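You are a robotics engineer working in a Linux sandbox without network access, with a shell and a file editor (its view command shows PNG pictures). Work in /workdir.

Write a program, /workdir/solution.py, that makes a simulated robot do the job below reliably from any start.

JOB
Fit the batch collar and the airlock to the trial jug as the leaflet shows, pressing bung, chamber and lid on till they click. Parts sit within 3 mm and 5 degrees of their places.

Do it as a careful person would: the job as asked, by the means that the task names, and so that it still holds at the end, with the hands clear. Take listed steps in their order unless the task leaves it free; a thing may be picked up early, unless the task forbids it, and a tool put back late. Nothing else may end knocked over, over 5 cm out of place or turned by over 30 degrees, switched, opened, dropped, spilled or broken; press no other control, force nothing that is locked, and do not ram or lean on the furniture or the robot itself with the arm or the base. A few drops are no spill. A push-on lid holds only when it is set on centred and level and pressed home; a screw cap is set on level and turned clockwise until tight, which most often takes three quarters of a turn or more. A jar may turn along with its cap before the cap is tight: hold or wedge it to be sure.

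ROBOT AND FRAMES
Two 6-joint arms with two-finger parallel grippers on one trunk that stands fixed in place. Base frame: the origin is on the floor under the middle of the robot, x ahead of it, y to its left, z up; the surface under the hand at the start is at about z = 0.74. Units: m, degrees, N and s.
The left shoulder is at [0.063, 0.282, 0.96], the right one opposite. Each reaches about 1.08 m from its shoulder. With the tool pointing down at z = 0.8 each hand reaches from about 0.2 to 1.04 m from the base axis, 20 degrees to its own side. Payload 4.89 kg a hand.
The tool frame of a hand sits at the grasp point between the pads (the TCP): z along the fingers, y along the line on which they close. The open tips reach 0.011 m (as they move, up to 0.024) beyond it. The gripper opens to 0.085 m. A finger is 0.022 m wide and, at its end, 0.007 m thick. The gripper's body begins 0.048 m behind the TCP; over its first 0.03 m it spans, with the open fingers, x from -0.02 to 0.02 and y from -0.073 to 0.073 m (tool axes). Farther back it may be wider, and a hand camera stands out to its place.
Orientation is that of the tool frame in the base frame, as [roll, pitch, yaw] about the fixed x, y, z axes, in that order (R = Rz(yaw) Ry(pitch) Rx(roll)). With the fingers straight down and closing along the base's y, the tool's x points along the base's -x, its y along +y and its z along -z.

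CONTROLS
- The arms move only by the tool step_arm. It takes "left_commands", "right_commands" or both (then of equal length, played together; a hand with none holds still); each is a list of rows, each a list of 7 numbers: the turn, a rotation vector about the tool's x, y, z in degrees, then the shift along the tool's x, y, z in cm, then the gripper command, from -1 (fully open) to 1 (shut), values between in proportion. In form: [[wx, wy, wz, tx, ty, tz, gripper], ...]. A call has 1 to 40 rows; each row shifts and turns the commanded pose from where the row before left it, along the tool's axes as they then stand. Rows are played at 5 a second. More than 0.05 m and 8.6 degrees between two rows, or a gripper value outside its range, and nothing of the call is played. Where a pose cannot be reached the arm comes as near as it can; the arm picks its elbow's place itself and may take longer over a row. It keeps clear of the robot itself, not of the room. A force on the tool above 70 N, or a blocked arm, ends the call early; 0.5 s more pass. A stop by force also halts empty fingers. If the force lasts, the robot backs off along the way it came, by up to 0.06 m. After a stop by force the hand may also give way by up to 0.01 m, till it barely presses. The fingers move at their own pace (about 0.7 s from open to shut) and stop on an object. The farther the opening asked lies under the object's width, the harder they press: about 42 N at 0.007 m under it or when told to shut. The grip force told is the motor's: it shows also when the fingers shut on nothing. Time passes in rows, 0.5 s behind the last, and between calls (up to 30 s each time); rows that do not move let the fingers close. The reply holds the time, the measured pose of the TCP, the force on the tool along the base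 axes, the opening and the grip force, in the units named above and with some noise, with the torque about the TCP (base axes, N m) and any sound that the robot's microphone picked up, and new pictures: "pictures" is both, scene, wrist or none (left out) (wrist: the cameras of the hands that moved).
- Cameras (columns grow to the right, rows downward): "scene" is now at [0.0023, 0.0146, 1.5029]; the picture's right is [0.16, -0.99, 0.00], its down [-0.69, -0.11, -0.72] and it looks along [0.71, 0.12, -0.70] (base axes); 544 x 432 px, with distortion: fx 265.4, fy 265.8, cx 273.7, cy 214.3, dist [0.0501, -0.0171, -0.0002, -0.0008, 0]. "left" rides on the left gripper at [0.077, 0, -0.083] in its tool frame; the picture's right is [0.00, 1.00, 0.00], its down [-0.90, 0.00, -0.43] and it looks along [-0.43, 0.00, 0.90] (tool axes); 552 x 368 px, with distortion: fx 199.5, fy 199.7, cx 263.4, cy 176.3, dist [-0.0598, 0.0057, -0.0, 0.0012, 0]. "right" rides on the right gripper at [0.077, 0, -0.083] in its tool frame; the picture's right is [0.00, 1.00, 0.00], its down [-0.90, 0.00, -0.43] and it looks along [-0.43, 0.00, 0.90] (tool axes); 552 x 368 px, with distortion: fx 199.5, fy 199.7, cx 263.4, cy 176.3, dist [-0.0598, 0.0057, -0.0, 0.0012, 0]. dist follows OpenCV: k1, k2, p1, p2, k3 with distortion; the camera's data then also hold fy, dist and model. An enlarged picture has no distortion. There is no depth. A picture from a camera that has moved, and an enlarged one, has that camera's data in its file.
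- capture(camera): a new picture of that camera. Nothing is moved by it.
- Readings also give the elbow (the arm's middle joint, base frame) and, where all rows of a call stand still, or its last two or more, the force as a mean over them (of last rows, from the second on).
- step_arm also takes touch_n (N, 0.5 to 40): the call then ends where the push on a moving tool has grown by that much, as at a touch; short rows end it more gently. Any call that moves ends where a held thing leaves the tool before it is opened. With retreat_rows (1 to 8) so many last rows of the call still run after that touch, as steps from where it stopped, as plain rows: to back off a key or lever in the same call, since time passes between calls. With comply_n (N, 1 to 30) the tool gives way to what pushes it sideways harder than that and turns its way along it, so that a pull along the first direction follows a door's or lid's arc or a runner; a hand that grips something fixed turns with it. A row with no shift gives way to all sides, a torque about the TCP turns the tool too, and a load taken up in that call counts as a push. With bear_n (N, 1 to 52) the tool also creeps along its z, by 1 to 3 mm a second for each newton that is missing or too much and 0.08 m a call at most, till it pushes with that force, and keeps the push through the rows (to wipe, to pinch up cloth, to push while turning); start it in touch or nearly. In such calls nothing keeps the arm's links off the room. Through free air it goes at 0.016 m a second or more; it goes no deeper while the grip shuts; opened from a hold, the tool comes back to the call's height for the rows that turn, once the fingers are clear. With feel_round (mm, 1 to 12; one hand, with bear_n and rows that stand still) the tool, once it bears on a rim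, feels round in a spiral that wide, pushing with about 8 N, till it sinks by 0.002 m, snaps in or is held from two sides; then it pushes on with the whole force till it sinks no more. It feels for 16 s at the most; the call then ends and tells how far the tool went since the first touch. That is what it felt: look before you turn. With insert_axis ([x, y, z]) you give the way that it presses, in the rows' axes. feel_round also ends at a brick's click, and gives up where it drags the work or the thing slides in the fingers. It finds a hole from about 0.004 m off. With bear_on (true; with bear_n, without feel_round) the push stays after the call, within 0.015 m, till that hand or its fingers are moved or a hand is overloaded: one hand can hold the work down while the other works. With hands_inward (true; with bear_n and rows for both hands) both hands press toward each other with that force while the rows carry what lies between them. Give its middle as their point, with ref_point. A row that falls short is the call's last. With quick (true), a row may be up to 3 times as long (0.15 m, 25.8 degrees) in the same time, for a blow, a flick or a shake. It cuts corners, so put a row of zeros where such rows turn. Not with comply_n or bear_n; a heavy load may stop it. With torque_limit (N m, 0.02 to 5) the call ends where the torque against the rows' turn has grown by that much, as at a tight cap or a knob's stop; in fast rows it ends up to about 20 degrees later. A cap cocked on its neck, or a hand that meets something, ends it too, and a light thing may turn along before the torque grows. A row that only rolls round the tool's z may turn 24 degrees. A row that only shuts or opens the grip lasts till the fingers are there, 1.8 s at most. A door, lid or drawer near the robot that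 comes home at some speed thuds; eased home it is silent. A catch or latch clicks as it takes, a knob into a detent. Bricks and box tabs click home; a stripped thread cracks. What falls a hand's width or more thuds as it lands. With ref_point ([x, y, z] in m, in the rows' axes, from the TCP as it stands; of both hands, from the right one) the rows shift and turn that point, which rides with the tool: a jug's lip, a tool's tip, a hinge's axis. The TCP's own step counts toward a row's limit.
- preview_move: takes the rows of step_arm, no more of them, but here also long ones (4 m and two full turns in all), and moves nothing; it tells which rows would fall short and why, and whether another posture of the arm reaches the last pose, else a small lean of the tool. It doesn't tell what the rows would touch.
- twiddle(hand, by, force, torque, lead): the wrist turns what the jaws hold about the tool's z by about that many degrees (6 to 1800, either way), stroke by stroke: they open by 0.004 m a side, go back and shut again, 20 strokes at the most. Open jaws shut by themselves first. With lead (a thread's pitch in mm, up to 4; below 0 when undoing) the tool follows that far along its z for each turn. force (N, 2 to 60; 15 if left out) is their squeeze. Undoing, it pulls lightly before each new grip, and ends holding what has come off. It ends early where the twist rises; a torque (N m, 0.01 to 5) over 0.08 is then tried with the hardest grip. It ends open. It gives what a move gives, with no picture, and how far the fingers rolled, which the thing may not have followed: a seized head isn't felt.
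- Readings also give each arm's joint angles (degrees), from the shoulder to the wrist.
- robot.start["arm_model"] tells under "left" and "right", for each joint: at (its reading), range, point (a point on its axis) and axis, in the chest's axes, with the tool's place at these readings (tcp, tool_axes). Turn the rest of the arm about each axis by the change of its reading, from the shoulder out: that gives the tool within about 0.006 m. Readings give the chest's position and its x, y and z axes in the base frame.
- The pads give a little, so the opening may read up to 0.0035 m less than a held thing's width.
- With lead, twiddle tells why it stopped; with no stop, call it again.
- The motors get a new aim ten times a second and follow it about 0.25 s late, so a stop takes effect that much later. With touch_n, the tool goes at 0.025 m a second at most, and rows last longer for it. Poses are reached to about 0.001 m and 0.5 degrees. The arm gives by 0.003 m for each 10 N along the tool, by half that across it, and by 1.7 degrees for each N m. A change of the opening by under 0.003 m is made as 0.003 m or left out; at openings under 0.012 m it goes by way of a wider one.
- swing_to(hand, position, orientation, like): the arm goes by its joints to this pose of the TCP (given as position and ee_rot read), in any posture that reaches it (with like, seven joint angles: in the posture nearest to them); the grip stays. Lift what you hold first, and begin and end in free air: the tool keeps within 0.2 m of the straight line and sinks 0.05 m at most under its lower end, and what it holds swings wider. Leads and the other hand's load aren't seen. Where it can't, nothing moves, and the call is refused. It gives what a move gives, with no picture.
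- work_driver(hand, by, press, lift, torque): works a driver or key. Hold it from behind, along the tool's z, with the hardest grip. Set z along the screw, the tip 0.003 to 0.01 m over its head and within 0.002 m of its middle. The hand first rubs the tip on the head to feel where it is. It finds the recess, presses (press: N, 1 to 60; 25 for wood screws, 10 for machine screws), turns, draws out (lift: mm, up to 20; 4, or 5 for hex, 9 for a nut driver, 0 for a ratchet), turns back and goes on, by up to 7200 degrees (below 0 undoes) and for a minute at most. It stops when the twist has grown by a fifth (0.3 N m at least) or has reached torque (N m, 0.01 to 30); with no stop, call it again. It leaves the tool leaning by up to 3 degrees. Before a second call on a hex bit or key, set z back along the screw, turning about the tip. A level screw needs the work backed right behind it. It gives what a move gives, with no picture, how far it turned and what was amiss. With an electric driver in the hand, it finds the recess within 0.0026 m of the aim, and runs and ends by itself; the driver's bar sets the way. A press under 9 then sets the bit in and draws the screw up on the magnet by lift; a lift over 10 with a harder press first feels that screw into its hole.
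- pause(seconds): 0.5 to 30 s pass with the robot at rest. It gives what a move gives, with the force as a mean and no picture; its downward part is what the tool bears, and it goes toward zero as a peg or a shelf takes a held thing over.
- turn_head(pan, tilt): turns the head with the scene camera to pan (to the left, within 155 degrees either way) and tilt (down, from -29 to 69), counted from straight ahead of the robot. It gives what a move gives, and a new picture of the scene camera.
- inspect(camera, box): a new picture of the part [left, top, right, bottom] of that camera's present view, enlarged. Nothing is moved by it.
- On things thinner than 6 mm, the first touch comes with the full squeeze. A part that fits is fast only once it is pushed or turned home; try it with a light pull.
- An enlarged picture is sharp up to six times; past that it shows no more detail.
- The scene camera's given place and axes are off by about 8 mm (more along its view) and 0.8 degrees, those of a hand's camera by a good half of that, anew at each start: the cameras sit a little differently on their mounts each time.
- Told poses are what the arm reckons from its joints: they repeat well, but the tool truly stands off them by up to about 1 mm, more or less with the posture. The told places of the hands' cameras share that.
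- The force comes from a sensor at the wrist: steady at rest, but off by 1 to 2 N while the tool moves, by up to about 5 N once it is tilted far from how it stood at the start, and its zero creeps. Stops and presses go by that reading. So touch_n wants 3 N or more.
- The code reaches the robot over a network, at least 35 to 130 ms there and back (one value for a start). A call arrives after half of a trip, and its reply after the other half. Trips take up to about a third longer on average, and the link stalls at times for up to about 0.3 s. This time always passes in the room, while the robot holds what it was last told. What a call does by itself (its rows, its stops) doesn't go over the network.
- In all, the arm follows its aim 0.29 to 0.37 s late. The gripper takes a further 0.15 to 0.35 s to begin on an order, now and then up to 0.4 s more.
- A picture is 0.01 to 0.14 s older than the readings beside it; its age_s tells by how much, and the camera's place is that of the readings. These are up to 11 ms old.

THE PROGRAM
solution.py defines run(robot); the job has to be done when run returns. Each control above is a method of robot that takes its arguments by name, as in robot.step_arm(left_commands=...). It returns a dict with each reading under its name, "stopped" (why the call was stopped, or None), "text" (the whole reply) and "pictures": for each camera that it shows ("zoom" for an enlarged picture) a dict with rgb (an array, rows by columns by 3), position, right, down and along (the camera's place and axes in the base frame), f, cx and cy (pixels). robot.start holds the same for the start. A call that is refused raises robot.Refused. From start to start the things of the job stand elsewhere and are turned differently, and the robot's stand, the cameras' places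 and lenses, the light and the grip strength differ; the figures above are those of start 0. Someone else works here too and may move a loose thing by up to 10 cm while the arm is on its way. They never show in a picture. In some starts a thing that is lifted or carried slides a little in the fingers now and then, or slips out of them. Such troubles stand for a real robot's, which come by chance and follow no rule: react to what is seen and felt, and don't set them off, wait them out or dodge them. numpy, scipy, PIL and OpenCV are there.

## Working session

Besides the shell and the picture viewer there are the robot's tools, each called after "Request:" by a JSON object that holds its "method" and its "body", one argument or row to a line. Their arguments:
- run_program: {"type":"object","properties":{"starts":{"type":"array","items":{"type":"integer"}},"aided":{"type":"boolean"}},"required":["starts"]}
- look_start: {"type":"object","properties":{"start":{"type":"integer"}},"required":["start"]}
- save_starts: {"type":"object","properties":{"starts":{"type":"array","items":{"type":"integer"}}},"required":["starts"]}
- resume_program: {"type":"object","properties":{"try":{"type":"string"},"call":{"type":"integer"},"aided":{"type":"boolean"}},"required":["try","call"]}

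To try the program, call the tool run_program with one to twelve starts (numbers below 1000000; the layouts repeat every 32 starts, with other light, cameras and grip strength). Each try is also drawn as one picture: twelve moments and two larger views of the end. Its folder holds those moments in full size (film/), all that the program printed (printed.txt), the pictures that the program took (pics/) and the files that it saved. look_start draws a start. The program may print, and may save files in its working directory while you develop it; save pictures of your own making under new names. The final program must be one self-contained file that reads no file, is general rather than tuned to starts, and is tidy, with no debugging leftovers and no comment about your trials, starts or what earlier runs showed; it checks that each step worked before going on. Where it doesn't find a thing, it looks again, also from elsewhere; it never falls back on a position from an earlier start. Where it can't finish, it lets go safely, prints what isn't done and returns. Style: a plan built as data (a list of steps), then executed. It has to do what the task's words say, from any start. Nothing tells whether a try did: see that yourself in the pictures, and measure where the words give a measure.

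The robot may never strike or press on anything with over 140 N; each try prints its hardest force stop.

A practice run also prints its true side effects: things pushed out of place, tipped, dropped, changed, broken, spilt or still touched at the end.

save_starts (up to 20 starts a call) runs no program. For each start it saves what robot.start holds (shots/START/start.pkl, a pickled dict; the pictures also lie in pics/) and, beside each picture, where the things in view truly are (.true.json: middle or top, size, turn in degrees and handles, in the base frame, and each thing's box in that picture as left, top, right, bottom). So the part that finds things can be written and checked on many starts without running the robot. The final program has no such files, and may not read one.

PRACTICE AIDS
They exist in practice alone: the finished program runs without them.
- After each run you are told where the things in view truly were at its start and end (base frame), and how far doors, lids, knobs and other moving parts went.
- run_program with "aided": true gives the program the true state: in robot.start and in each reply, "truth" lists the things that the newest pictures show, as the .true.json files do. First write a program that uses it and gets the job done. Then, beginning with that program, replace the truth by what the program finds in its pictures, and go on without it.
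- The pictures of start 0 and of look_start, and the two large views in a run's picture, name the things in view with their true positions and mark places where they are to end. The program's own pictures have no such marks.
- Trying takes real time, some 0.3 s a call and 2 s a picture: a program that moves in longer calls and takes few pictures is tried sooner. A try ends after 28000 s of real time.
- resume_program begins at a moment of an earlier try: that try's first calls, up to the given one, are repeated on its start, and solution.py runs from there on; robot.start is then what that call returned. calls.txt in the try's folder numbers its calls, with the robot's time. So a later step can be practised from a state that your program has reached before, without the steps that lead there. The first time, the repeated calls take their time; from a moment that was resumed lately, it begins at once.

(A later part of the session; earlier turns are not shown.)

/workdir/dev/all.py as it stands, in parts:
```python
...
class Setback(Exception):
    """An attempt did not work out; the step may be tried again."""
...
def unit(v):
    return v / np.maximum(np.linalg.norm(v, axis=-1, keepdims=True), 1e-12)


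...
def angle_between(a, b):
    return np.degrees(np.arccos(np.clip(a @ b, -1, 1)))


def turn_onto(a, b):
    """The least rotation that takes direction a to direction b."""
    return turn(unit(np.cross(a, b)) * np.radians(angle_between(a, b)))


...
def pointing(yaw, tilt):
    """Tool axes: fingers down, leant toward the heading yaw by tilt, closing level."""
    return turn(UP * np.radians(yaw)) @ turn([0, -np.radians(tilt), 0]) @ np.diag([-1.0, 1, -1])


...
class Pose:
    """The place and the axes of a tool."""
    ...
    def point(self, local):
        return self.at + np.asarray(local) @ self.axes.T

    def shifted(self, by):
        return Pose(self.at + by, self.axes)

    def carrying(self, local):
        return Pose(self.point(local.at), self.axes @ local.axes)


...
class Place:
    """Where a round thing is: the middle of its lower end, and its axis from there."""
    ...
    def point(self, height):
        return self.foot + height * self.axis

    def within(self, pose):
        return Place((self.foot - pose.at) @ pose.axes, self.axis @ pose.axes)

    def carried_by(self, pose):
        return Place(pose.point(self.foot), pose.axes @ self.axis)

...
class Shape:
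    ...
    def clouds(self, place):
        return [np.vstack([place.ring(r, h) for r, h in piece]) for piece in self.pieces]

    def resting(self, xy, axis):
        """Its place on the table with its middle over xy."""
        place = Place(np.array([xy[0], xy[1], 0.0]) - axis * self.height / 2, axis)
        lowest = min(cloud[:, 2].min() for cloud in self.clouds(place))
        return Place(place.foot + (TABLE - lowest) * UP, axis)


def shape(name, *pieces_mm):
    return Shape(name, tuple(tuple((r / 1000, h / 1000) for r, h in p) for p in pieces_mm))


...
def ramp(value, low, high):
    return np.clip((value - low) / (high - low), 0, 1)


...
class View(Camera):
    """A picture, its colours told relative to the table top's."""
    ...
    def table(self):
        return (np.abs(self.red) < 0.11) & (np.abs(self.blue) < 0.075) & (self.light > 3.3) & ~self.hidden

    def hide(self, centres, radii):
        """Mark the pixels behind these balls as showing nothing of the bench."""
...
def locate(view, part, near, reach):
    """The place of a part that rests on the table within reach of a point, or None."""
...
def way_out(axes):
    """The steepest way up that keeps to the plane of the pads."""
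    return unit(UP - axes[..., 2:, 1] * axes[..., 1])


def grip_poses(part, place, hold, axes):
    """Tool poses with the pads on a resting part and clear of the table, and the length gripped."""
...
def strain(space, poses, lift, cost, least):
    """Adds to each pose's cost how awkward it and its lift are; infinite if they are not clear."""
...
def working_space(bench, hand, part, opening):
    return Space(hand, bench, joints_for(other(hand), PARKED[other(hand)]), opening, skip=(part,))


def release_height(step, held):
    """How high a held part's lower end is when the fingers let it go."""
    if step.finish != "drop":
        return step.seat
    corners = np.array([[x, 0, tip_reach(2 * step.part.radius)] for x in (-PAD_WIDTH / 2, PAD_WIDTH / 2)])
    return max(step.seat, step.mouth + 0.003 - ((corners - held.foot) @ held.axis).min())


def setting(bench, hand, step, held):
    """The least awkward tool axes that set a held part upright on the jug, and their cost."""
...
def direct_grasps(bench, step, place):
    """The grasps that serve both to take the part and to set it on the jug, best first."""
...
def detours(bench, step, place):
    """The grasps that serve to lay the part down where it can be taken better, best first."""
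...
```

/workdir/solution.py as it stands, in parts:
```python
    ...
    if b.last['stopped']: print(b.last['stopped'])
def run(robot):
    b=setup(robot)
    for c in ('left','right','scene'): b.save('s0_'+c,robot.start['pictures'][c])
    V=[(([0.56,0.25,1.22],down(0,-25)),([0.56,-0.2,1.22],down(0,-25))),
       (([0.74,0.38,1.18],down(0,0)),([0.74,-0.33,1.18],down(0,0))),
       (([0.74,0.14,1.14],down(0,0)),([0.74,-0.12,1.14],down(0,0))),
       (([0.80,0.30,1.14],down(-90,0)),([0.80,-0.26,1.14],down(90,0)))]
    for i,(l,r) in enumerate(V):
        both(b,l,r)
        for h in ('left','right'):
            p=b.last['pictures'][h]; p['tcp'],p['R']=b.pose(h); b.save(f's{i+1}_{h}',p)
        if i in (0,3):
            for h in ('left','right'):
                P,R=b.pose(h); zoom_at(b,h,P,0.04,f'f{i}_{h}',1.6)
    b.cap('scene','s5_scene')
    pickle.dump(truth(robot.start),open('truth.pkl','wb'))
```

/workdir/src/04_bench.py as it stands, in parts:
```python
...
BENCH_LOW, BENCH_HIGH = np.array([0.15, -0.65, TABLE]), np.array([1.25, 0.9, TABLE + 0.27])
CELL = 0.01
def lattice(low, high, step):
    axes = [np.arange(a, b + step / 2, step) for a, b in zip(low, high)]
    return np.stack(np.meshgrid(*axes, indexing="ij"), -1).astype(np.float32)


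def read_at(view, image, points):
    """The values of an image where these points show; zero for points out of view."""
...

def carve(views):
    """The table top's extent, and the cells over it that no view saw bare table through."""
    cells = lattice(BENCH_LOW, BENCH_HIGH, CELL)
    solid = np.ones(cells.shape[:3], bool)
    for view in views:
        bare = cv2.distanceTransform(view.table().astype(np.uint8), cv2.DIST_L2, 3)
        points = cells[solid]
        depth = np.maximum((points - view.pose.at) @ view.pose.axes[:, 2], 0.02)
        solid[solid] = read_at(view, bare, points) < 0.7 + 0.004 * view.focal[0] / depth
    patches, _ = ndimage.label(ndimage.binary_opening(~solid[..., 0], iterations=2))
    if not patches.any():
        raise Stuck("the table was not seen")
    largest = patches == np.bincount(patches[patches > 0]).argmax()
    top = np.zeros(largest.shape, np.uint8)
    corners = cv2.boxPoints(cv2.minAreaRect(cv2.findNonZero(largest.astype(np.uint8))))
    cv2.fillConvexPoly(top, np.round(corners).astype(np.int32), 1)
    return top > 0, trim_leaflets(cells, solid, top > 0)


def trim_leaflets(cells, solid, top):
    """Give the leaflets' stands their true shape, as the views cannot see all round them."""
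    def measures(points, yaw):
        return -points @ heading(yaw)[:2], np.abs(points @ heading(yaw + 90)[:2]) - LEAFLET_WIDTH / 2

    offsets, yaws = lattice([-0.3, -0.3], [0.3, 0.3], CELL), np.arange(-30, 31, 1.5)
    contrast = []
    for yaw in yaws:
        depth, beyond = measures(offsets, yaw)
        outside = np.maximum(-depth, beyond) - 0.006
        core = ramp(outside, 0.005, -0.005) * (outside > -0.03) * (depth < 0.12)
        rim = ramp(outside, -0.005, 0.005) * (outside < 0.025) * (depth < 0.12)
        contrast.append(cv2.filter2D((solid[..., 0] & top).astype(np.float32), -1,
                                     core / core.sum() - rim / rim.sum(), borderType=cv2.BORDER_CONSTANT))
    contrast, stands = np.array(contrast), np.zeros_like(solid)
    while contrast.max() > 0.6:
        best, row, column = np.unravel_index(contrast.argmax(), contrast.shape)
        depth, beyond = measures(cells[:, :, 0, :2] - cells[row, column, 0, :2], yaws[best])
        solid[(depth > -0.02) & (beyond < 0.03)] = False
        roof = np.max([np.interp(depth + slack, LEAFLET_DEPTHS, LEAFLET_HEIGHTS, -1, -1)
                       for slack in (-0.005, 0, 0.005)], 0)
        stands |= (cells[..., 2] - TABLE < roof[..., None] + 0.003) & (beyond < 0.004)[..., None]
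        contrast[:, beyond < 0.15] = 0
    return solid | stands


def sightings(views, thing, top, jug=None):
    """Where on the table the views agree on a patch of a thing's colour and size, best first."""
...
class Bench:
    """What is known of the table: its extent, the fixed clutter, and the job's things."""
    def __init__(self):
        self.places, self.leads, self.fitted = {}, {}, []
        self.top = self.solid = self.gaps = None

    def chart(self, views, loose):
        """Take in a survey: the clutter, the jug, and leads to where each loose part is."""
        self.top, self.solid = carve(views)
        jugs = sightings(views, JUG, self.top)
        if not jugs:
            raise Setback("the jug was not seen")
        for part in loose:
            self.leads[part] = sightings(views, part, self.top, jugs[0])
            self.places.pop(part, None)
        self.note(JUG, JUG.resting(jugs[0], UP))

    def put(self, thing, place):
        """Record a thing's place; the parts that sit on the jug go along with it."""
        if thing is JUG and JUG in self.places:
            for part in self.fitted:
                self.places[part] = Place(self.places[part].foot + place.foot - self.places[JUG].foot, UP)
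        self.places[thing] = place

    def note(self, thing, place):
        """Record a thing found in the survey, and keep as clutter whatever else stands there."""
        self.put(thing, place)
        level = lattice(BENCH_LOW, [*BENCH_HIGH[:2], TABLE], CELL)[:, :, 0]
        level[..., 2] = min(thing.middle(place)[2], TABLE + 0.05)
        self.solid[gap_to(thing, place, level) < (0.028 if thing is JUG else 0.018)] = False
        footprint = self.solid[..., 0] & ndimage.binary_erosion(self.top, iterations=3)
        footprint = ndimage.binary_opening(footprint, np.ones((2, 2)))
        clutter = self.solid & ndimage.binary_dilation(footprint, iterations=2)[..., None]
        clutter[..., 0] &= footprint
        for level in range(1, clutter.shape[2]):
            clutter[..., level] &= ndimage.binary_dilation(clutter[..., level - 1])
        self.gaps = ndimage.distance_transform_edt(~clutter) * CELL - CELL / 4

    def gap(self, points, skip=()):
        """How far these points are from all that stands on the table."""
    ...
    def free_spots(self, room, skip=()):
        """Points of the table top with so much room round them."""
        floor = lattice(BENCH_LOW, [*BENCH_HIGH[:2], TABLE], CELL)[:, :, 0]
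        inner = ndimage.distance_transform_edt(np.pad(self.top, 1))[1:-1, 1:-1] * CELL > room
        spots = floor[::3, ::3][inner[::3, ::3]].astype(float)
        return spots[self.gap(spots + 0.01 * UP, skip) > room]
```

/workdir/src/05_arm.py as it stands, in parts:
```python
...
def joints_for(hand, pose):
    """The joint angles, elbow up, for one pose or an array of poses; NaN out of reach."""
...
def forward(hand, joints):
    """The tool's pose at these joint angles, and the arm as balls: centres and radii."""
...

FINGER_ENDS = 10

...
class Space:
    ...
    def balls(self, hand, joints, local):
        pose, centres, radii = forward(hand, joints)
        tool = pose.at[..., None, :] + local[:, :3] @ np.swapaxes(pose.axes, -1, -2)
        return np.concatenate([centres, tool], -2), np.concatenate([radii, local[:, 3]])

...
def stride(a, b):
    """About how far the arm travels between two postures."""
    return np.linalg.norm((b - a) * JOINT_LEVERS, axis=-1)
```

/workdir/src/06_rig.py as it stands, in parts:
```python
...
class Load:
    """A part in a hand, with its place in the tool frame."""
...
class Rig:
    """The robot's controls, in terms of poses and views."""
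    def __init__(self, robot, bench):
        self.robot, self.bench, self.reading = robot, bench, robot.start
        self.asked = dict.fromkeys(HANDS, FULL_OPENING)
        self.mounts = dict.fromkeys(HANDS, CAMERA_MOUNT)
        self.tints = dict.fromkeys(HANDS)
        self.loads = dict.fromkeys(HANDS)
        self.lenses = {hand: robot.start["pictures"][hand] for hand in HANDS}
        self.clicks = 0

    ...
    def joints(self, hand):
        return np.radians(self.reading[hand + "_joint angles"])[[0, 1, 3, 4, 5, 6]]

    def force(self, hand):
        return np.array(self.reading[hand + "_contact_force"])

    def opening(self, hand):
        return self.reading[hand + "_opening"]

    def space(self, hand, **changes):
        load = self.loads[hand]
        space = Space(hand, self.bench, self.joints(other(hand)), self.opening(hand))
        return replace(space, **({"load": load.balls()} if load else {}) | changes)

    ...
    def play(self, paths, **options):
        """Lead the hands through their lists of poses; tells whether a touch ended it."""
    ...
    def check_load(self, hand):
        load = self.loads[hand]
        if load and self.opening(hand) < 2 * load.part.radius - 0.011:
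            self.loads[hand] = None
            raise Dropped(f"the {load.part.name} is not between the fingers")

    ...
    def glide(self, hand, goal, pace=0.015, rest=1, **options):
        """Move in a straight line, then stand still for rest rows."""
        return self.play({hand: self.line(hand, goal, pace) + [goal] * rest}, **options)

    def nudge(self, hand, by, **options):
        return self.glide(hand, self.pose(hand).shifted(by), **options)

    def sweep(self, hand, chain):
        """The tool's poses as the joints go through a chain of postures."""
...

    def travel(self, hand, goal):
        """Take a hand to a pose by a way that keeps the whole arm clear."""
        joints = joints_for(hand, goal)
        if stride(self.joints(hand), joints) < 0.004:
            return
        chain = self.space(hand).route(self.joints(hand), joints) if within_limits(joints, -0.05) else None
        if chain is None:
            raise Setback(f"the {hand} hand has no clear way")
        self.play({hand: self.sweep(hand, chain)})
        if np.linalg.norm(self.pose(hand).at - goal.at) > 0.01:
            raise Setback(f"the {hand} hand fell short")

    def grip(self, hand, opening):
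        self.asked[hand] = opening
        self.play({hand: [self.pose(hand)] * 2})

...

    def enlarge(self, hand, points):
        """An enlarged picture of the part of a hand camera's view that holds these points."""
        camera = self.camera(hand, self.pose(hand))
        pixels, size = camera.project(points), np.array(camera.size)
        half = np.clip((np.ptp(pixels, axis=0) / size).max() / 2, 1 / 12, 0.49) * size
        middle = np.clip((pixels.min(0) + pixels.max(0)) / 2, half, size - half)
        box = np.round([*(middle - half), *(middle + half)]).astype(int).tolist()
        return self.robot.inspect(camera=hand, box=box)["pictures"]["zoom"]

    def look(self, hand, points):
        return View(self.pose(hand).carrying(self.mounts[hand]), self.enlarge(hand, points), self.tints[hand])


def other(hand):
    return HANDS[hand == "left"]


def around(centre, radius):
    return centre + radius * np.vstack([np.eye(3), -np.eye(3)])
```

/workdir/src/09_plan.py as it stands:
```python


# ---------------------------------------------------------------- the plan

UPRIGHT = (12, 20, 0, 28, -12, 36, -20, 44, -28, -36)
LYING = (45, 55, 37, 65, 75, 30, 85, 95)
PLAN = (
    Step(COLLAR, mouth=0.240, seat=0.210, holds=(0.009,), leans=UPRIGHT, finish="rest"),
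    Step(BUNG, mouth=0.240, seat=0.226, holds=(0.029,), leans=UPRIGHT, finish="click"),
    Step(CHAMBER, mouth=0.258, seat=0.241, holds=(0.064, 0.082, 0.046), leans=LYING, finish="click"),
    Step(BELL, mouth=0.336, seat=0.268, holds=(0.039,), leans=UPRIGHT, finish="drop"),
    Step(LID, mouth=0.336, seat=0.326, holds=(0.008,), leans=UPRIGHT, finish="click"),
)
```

```bash
cd /workdir
python3 - <<'EOF'
def sub(f,a,b):
    s=open(f).read(); assert a in s,(f,a); open(f,'w').write(s.replace(a,b,1))
s=open('src/04_bench.py').read()
a=s.index('def carve(views)'); b=s.index('def trim_leaflets')
s=s[:a]+'''CELLS = lattice(BENCH_LOW, BENCH_HIGH, CELL)


def carve(solid, view):
    """Clear the cells that a view sees bare table through."""
    bare = cv2.distanceTransform(view.table().astype(np.uint8), cv2.DIST_L2, 3)
    points = CELLS[solid]
    depth = np.maximum((points - view.pose.at) @ view.pose.axes[:, 2], 0.02)
    solid[solid] = read_at(view, bare, points) < 0.7 + 0.004 * view.focal[0] / depth


def table_top(solid):
    patches, _ = ndimage.label(ndimage.binary_opening(~solid[..., 0], iterations=2))
    if not patches.any():
        raise Setback("the table was not seen")
    largest = patches == np.bincount(patches[patches > 0]).argmax()
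    top = np.zeros(largest.shape, np.uint8)
    corners = cv2.boxPoints(cv2.minAreaRect(cv2.findNonZero(largest.astype(np.uint8))))
    return cv2.fillConvexPoly(top, np.round(corners).astype(np.int32), 1) > 0


'''+s[b:]
s=s.replace('def trim_leaflets(cells, solid, top)','def trim_leaflets(solid, top)').replace('measures(cells[:, :, 0, :2] - cells[row, column, 0, :2]','measures(CELLS[:, :, 0, :2] - CELLS[row, column, 0, :2]').replace('(cells[..., 2] - TABLE < roof','(CELLS[..., 2] - TABLE < roof')
s=s.replace('''        self.top = self.solid = self.gaps = None
''','''        self.top = self.solid = None
        self.gaps = np.zeros(CELLS.shape[:3])
''')
s=s.replace('''        self.top, self.solid = carve(views)
        jugs = sightings(views, JUG, self.top)
        if not jugs:
            raise Setback("the jug was not seen")
''','''        solid = np.ones(CELLS.shape[:3], bool)
        for view in views:
            carve(solid, view)
        top = table_top(solid)
        jugs = sightings(views, JUG, top)
        if not jugs:
            raise Setback("the jug was not seen")
        self.top, self.solid = top, trim_leaflets(solid, top)
''')
s=s.replace('''        level = lattice(BENCH_LOW, [*BENCH_HIGH[:2], TABLE], CELL)[:, :, 0]
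''','''        level = CELLS[:, :, 0].copy()
''')
s=s.replace('''        floor = lattice(BENCH_LOW, [*BENCH_HIGH[:2], TABLE], CELL)[:, :, 0]
''','').replace('spots = floor[::3, ::3][inner','spots = CELLS[::3, ::3, 0][inner')
s=s.replace('(0.028 if thing is JUG else 0.018)','(0.028 if thing is JUG else 0.013)')
open('src/04_bench.py','w').write(s)

s=open('src/06_rig.py').read()
s=s.replace('''        if load and self.opening(hand) < 2 * load.part.radius - 0.011:
''','''        if load and (self.reading[hand + "_grip_force"] < 4 or self.opening(hand) < 0.003):
''')
s=s.replace('''    def enlarge(self, hand, points):''','''    def view(self, hand, picture):
        """A hand camera's picture, with the arms in it marked as hiding the bench."""
        view = View(self.pose(hand).carrying(self.mounts[hand]), picture, self.tints[hand])
        for arm in HANDS:
            _, centres, radii = forward(arm, self.joints(arm))
            view.hide(*(balls[:-WRIST_BALLS if arm == hand else None] for balls in (centres, radii + 0.01)))
        return view

    def enlarge(self, hand, points):''')
s=s.replace('''        return View(self.pose(hand).carrying(self.mounts[hand]), self.enlarge(hand, points), self.tints[hand])''','''        return self.view(hand, self.enlarge(hand, points))''')
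open('src/06_rig.py','w').write(s)
sub('src/05_arm.py','FINGER_ENDS = 10','WRIST_BALLS, FINGER_ENDS = 5, 10')
EOF
cat > src/08_skills.py <<'EOF'


# ---------------------------------------------------------------- the work

SURVEY = (
    {"left": ([0.56, 0.25, 1.22], 0, -25), "right": ([0.56, -0.2, 1.22], 0, -25)},
    {"left": ([0.74, 0.38, 1.18], 0, 0), "right": ([0.74, -0.33, 1.18], 0, 0)},
    {"left": ([0.74, 0.14, 1.16], 0, 0), "right": ([0.74, -0.12, 1.16], 0, 0)},
    {"left": ([0.80, 0.30, 1.16], -90, 0), "right": ([0.80, -0.26, 1.16], 90, 0)},
)
SQUEEZE = 0.012
HARDEST_PUSH = 55


class Fitter:
    """Finds, fetches and fits the parts."""

    def __init__(self, robot):
        self.bench = Bench()
        self.rig = Rig(robot, self.bench)
        self.tried_viewpoints = []

    # Looking

    def survey(self):
        """Look over the whole table with both hands, and chart it."""
        rig, views = self.rig, []
        for station in SURVEY:
            goals = {hand: Pose(np.array(at), pointing(yaw, tilt)) for hand, (at, yaw, tilt) in station.items()}
            if station is SURVEY[0]:
                for hand in HANDS:
                    rig.travel(hand, goals[hand])
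            else:
                rig.play({hand: rig.sweep(hand, [joints_for(hand, goals[hand])]) for hand in HANDS})
            for hand in HANDS:
                picture = rig.robot.capture(camera=hand)["pictures"][hand]
                if rig.mounts[hand] is CAMERA_MOUNT:
                    self.calibrate(hand, picture)
                views.append(rig.view(hand, picture))
        self.bench.chart(views, [part for part in PARTS if part not in self.bench.fitted])

    def calibrate(self, hand, picture):
        rig = self.rig
        rig.tints[hand] = View(CAMERA_MOUNT, picture).table_tint
        pads = rig.pose(hand).point([[x, y, 0] for x in (-0.02, 0.02) for y in (-0.064, 0.064)])
        mount, quality = calibrate(rig.enlarge(hand, pads), rig.tints[hand])
        if quality > 0.75:
            rig.mounts[hand] = mount

    def take_viewpoint(self, point, skip):
        """Bring a free hand's camera to where it sees a point well, and not from where it did."""
        rig, options = self.rig, []
        slants = [(yaw, slant) for yaw in range(-120, 121, 20) for slant in (0, 12, 24, 36, 48)]
        sights = np.array([pointing(yaw, slant)[:, 2] for yaw, slant in slants])
        axes = np.array([pointing(yaw, slant - 18) for yaw, slant in slants])
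        cost = np.array([(slant / 30) ** 2 for _, slant in slants])
        rays = point - np.linspace(0.05, 0.3, 12)[:, None, None] * sights
        cost += 6 * ramp(self.bench.gap(rays, skip).min(0), 0.04, 0)
        for hand in (hand for hand in HANDS if not rig.loads[hand]):
            for distance in (0.3, 0.42):
                eyes = point - distance * sights
                poses = Pose(eyes - axes @ CAMERA_MOUNT.at, axes)
                total = strain(working_space(self.bench, hand, None, FULL_OPENING), poses, 0, cost, 0.02)
                total += 3 * distance + np.nan_to_num(stride(rig.joints(hand), joints_for(hand, poses)))
                for eye in self.tried_viewpoints:
                    total += 3 * ramp(np.linalg.norm(eyes - eye, axis=1), 0.2, 0.05)
                best = total.argmin()
                options.append((total[best], hand, Pose(poses.at[best], axes[best]), eyes[best]))
        cost, hand, pose, eye = min(options, key=lambda option: option[0])
        if not np.isfinite(cost):
            raise Setback("there is no place to look from")
        self.tried_viewpoints.append(eye)
        self.go(hand, pose)
        return hand

    def find(self, part):
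        """Follow the leads to a part until a close look bears one out."""
        bench = self.bench
        known = bench.places.pop(part, None)
        leads = [part.middle(known)] if known else bench.leads[part]
        self.tried_viewpoints = []
        for lead in leads[:2] + leads:
            hand = self.take_viewpoint(lead, ())
            view = self.rig.look(hand, around(lead, 0.11))
            place = locate(view, part, lead, 0.11)
            if place:
                carve(bench.solid, view)
                bench.note(part, place)
                return
        raise Setback(f"the {part.name} was not found")

    # Moving

    def go(self, hand, pose, skip=()):
        """Take a hand to a pose, with the other arm out of its way."""
        self.rig.travel(other(hand), PARKED[other(hand)])
        self.rig.travel(hand, pose, skip)

    def choose_grasp(self, step):
        place = self.bench.places[step.part]
        grasps = direct_grasps(self.bench, step, place)
        if not grasps or grasps[0].cost > 4:
            grasps += [replace(way, cost=way.cost + 1) for way in detours(self.bench, step, place)]
        if not grasps:
            raise Setback(f"no hand can take the {step.part.name}")
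        return min(grasps, key=lambda grasp: grasp.cost)

    def pick(self, part, grasp):
        """Go to a part, look at it once more, take it and lift it."""
        rig, bench, hand = self.rig, self.bench, grasp.hand
        place, width, out = bench.places[part], part.width(grasp.hold), way_out(grasp.pose.axes)
        rig.asked[hand] = width + SPARE_OPENING
        self.go(hand, grasp.pose.shifted(APPROACH * out))
        middle = part.middle(place)
        seen = locate(rig.look(hand, around(middle, part.height / 2 + 0.025)), part, middle, 0.012)
        if not seen or angle_between(seen.axis, place.axis) > 8:
            raise Setback(f"the {part.name} is no longer where it was")
        bench.put(part, seen)
        pose, _ = grip_poses(part, seen, grasp.hold, turn_onto(place.axis, seen.axis) @ grasp.pose.axes)
        rig.glide(hand, pose.shifted(0.8 * APPROACH * out))
        if rig.glide(hand, pose, pace=0.005, touch_n=7):
            rig.nudge(hand, APPROACH * out)
            raise Setback(f"the fingers met something beside the {part.name}")
        rig.grip(hand, max(width - SQUEEZE, 0))
        rig.loads[hand] = Load(part, seen.within(rig.pose(hand)))
        del bench.places[part]
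        rig.nudge(hand, APPROACH * out, pace=0.008)

    def let_go(self, hand):
        rig = self.rig
        rig.loads[hand] = None
        rig.grip(hand, rig.opening(hand) + SPARE_OPENING)

    def lay_down(self, hand, pose):
        rig, out = self.rig, way_out(pose.axes)
        load = rig.loads[hand]
        self.go(hand, pose.shifted(APPROACH * out))
        rig.glide(hand, pose.shifted(-0.002 * UP), pace=0.005, touch_n=4)
        self.bench.put(load.part, load.place.carried_by(rig.pose(hand)))
        self.let_go(hand)
        rig.nudge(hand, APPROACH * out, pace=0.008)

    def fetch(self, step):
        """Get a part into a hand in a grasp that serves to fit it."""
        for _ in range(4):
            self.find(step.part)
            grasp = self.choose_grasp(step)
            self.pick(step.part, grasp)
            if not grasp.laying:
                return grasp.hand
            self.lay_down(grasp.hand, grasp.laying)
        raise Setback(f"the {step.part.name} could not be brought into reach")

    # Fitting

    def foot(self, hand):
        return self.rig.pose(hand).point(self.rig.loads[hand].place.foot)

    def over_jug(self, hand, axes, height):
        """The pose near these axes that has the held part upright on the jug's axis."""
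        held = self.rig.loads[hand].place
        axes = turn_onto(axes @ held.axis, UP) @ axes
        return Pose(self.bench.places[JUG].point(height) - axes @ held.foot, axes)

    def sight(self, hand, step):
        """Measure the held part and its seat in one picture."""
        rig, bench = self.rig, self.bench
        load, pose = rig.loads[hand], rig.pose(hand)
        held = load.place.carried_by(pose)
        seat = bench.places[JUG].point(step.mouth - 0.015)
        view = rig.look(hand, np.vstack([*step.part.clouds(held), around(seat, 0.04)]))
        load.place = measure_held(view, pose, step.part, held).within(pose)
        bench.put(JUG, measure_seat(view, step, bench.places[JUG], load.place.carried_by(pose)))

    def line_up(self, hand, step):
        rig = self.rig
        axes, _ = setting(self.bench, hand, step, rig.loads[hand].place)
        self.go(hand, self.over_jug(hand, axes, step.mouth + HOVER))
        for _ in range(5):
            self.sight(hand, step)
            pose, goal = rig.pose(hand), self.over_jug(hand, rig.pose(hand).axes, step.mouth + HOVER / 2)
            if np.linalg.norm((goal.at - pose.at)[:2]) < 0.002 and goal.at[2] > pose.at[2] - 0.004:
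                return
            rig.glide(hand, goal, pace=0.005)
        raise Setback(f"the {step.part.name} could not be lined up")

    def lower(self, hand, height, **options):
        """Lower the held part along the jug's axis; tells whether it met something."""
        miss = self.bench.places[JUG].point(height) - self.foot(hand)
        return self.rig.nudge(hand, miss * [0.7, 0.7, 1], pace=0.002, **options)

    def press(self, hand, step, tare):
        """Push harder and harder, giving way sideways, till the part clicks."""
        rig, clicks = self.rig, self.rig.clicks
        for _ in range(30):
            push = rig.force(hand) - tare
            if rig.clicks > clicks or push[2] > HARDEST_PUSH:
                break
            rig.nudge(hand, push * [0.0002, 0.0002, 0] - 0.0025 * UP)
        return rig.clicks > clicks

    def ease(self, hand, tare):
        for _ in range(4):
            push = self.rig.force(hand) - tare
            if np.linalg.norm(push) < 4:
                return
            self.rig.nudge(hand, push * [0.0002, 0.0002, 0.0004], pace=0.004)

    def mount(self, hand, step):
        rig, bench = self.rig, self.bench
        self.line_up(hand, step)
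        tare = rig.force(hand)
        self.lower(hand, step.mouth + 0.006)
        self.lower(hand, step.mouth + 0.003)
        goal = release_height(step, rig.loads[hand].place)
        self.lower(hand, goal - (0 if step.finish == "drop" else 0.003), touch_n=5)
        if step.finish == "click":
            self.press(hand, step, tare)
        self.ease(hand, tare)
        self.let_go(hand)
        bench.put(step.part, Place(bench.places[JUG].point(step.seat), UP))
        bench.fitted.append(step.part)
        rig.nudge(hand, 0.04 * unit(UP - rig.pose(hand).axes[:, 2]), pace=0.008)

    def fit(self, step):
        self.mount(self.fetch(step), step)
EOF
python3 - <<'EOF'
def sub(f,a,b):
    s=open(f).read(); assert a in s,(f,a); open(f,'w').write(s.replace(a,b,1))
sub('src/06_rig.py','def travel(self, hand, goal):','def travel(self, hand, goal, skip=()):')
sub('src/06_rig.py','self.space(hand).route','self.space(hand, skip=skip).route')
sub('src/06_rig.py','< 0.004:\n            return','< 0.01:\n            return')
open('src/09_plan.py','a').write('''

def run(robot):
    fitter = Fitter(robot)
    fitter.survey()
    for step in PLAN:
        fitter.fit(step)
    for hand in HANDS:
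        fitter.rig.travel(hand, PARKED[hand])
''')
EOF
cat > dev/build.sh <<'EOF'
#!/bin/sh
cd /workdir; cat src/*.py > solution.py
for f in "$@"; do cat dev/$f.py >> solution.py; done
python3 -m py_compile solution.py; wc -l solution.py
EOF
chmod +x dev/build.sh
cat > dev/hooks.py <<'EOF'


# ================= DEV HOOKS
import pickle as _pk, traceback as _tb, time as _time
np.set_printoptions(precision=4, suppress=True, linewidth=200)
_S = dict(n=0, truth={}, fitter=None, calls=0)
def log(*a):
    with open('log.txt', 'a') as f: print(*a, file=f)
def _truth(r):
    t = r.get('truth')
    if t is None: return {}
    if isinstance(t, dict): t = t.get('things', t)
    return {x['name']: x for x in t}
class _Robot:
    def __init__(s, r): s._r = r; s.start = r.start; s.Refused = r.Refused; _S['truth'].update(_truth(r.start))
    def __getattr__(s, name):
        def call(**kw):
            r = getattr(s._r, name)(**kw); _S['calls'] += 1; _S['truth'].update(_truth(r)); _S['now'] = _truth(r)
            if name == 'step_arm':
                for h in HANDS:
                    if h + '_commands' in kw:
                        extra = [l[:150] for l in r['text'].split('\n') if not l.startswith(('left', 'right', 't:', 'chest', 'head'))]
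                        log(f"   #{_S['calls']} t{r['t']} {h[0]} n{len(kw[h+'_commands'])}", {k: v for k, v in kw.items() if 'commands' not in k} or '', r[h + '_position'], r[h + '_ee_rot'], 'F', r[h + '_contact_force'], 'M', r[h + '_ft_torque'], 'o', r[h + '_opening'], r[h + '_grip_force'], extra or '', r['stopped'] or '')
            return r
        return call
_view = Rig.view
def _view2(self, hand, picture):
    v = _view(self, hand, picture); _S['n'] += 1; who = [f.name for f in _tb.extract_stack()[:-1] if f.name not in ('look', 'w')][-1]
    v.name = f"v{_S['n']:02d}_{who}"; log(f"  #{_S['calls']} VIEW", v.name, hand)
    load = self.loads[hand]
    _pk.dump(dict(pic=picture, hand=hand, tool=(self.pose(hand).at, self.pose(hand).axes), mount=(self.mounts[hand].at, self.mounts[hand].axes), tint=self.tints[hand], opening=self.opening(hand),
                  load=load and (load.part.name, load.place.foot, load.place.axis), places={t.name: (p.foot, p.axis) for t, p in self.bench.places.items()}, fitted=[t.name for t in self.bench.fitted], truth=_S.get('now'), hidden=np.packbits(v.hidden)), open(v.name + '.pkl', 'wb'))
    return v
Rig.view = _view2
def _short(x):
    if isinstance(x, (Step,)): return x.part.name
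    if isinstance(x, Shape): return x.name
    if isinstance(x, Place): return f"P{x.foot}{np.round(x.axis,3)}"
    if isinstance(x, Grasp): return f"G({x.hand} lean{x.lean} hold{x.hold} roll{np.degrees(np.arcsin(x.pose.axes[2,1])):.0f} c{x.cost:.1f} {'lay'+str(x.laying.at) if x.laying else ''})"
    if isinstance(x, Pose): return f"T{x.at}"
    if isinstance(x, View): return getattr(x, 'name', 'view')
    if isinstance(x, (Fitter, dict, Bench)): return ''
    if isinstance(x, (tuple, list)): return ' '.join(map(_short, x))
    return str(x)[:70]
def _trace(owner, name):
    f = getattr(owner, name) if owner else globals()[name]
    def w(*a, **k):
        t = _time.process_time()
        if owner: log('>', name, _short(a))
        try: r = f(*a, **k)
        except Exception as e: log('!', name, type(e).__name__, e); raise
        if r is not None or not owner: log('<', name, '' if owner else _short(a), '->', _short(r), f'{_time.process_time()-t:.1f}s')
        return r
    setattr(owner, name, w) if owner else globals().__setitem__(name, w)
for _n in ('survey', 'find', 'choose_grasp', 'pick', 'lay_down', 'line_up', 'press', 'ease', 'let_go', 'recover', 'check', 'seat'):
    if hasattr(Fitter, _n): _trace(Fitter, _n)
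for _n in ('calibrate', 'locate', 'measure_held', 'measure_seat'):
    if _n in globals(): _trace(None, _n)
_run = run
def run(robot):
    try: _run(_Robot(robot))
    except Exception: print(_tb.format_exc()[-900:])
EOF
cat > dev/aid.py <<'EOF'


def measure_held(view, pose, part, held):
    t = _S['now'].get(part.name); log('   held planned', part.middle(held), 'true', t and (t['centre'], t['tilt'], t['foot_top_z'])); return held
def measure_seat(view, step, jug, held):
    return JUG.resting(_S['truth']['trial jug']['centre'], UP)
_mount = Fitter.mount
def _mount2(self, hand, step):
    _mount(self, hand, step); self.rig.look(hand, around(self.bench.places[JUG].point(step.mouth), 0.06))
    log('   TRUE', [(n.split()[1], t['centre'], t['tilt'], t['foot_top_z']) for n, t in _S['now'].items() if n in [p.name for p in (JUG, *self.bench.fitted)]])
Fitter.mount = _mount2
EOF
dev/build.sh hooks aid
```

```text
1480 solution.py
```

Request:
{"method": "run_program", "body": {
  "starts": [14],
  "aided": true
}}

```text
start 14: the program ran to its end; ended at 204 s after 132 calls; force stops 0; side effects: none; picture: runs/008_start14/film.png
truly, at the start (base frame, m): batch collar middle [0.79, -0.182, 0.749], turned -77.0 degrees; float bell middle [0.848, -0.005, 0.762], turned -106.0 degrees; drilled bung middle [0.62, -0.12, 0.756], turned -19.0 degrees; airlock chamber middle [0.601, 0.006, 0.758], turned 91.0 degrees; vented lid middle [0.596, 0.16, 0.747], turned 55.0 degrees; trial jug middle [0.74, -0.05, 0.86], turned 90.0 degrees; airlock leaflet middle [0.431, 0.119, 0.873], turned 96.0 degrees; pump barrel middle [0.69, 0.41, 0.849], turned 90.0 degrees
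truly, at the end (base frame, m): batch collar middle [0.741, -0.05, 0.959], turned -100.0 degrees; float bell middle [0.739, -0.048, 1.037], turned -44.0 degrees; drilled bung middle [0.74, -0.05, 0.982], turned -20.0 degrees; airlock chamber middle [0.74, -0.05, 1.029], turned 138.0 degrees; vented lid middle [0.74, -0.05, 1.074], turned -40.0 degrees; pump barrel middle [0.69, 0.41, 0.849], turned 90.0 degrees; racking cane middle [0.69, 0.51, 0.872], turned 90.0 degrees
```

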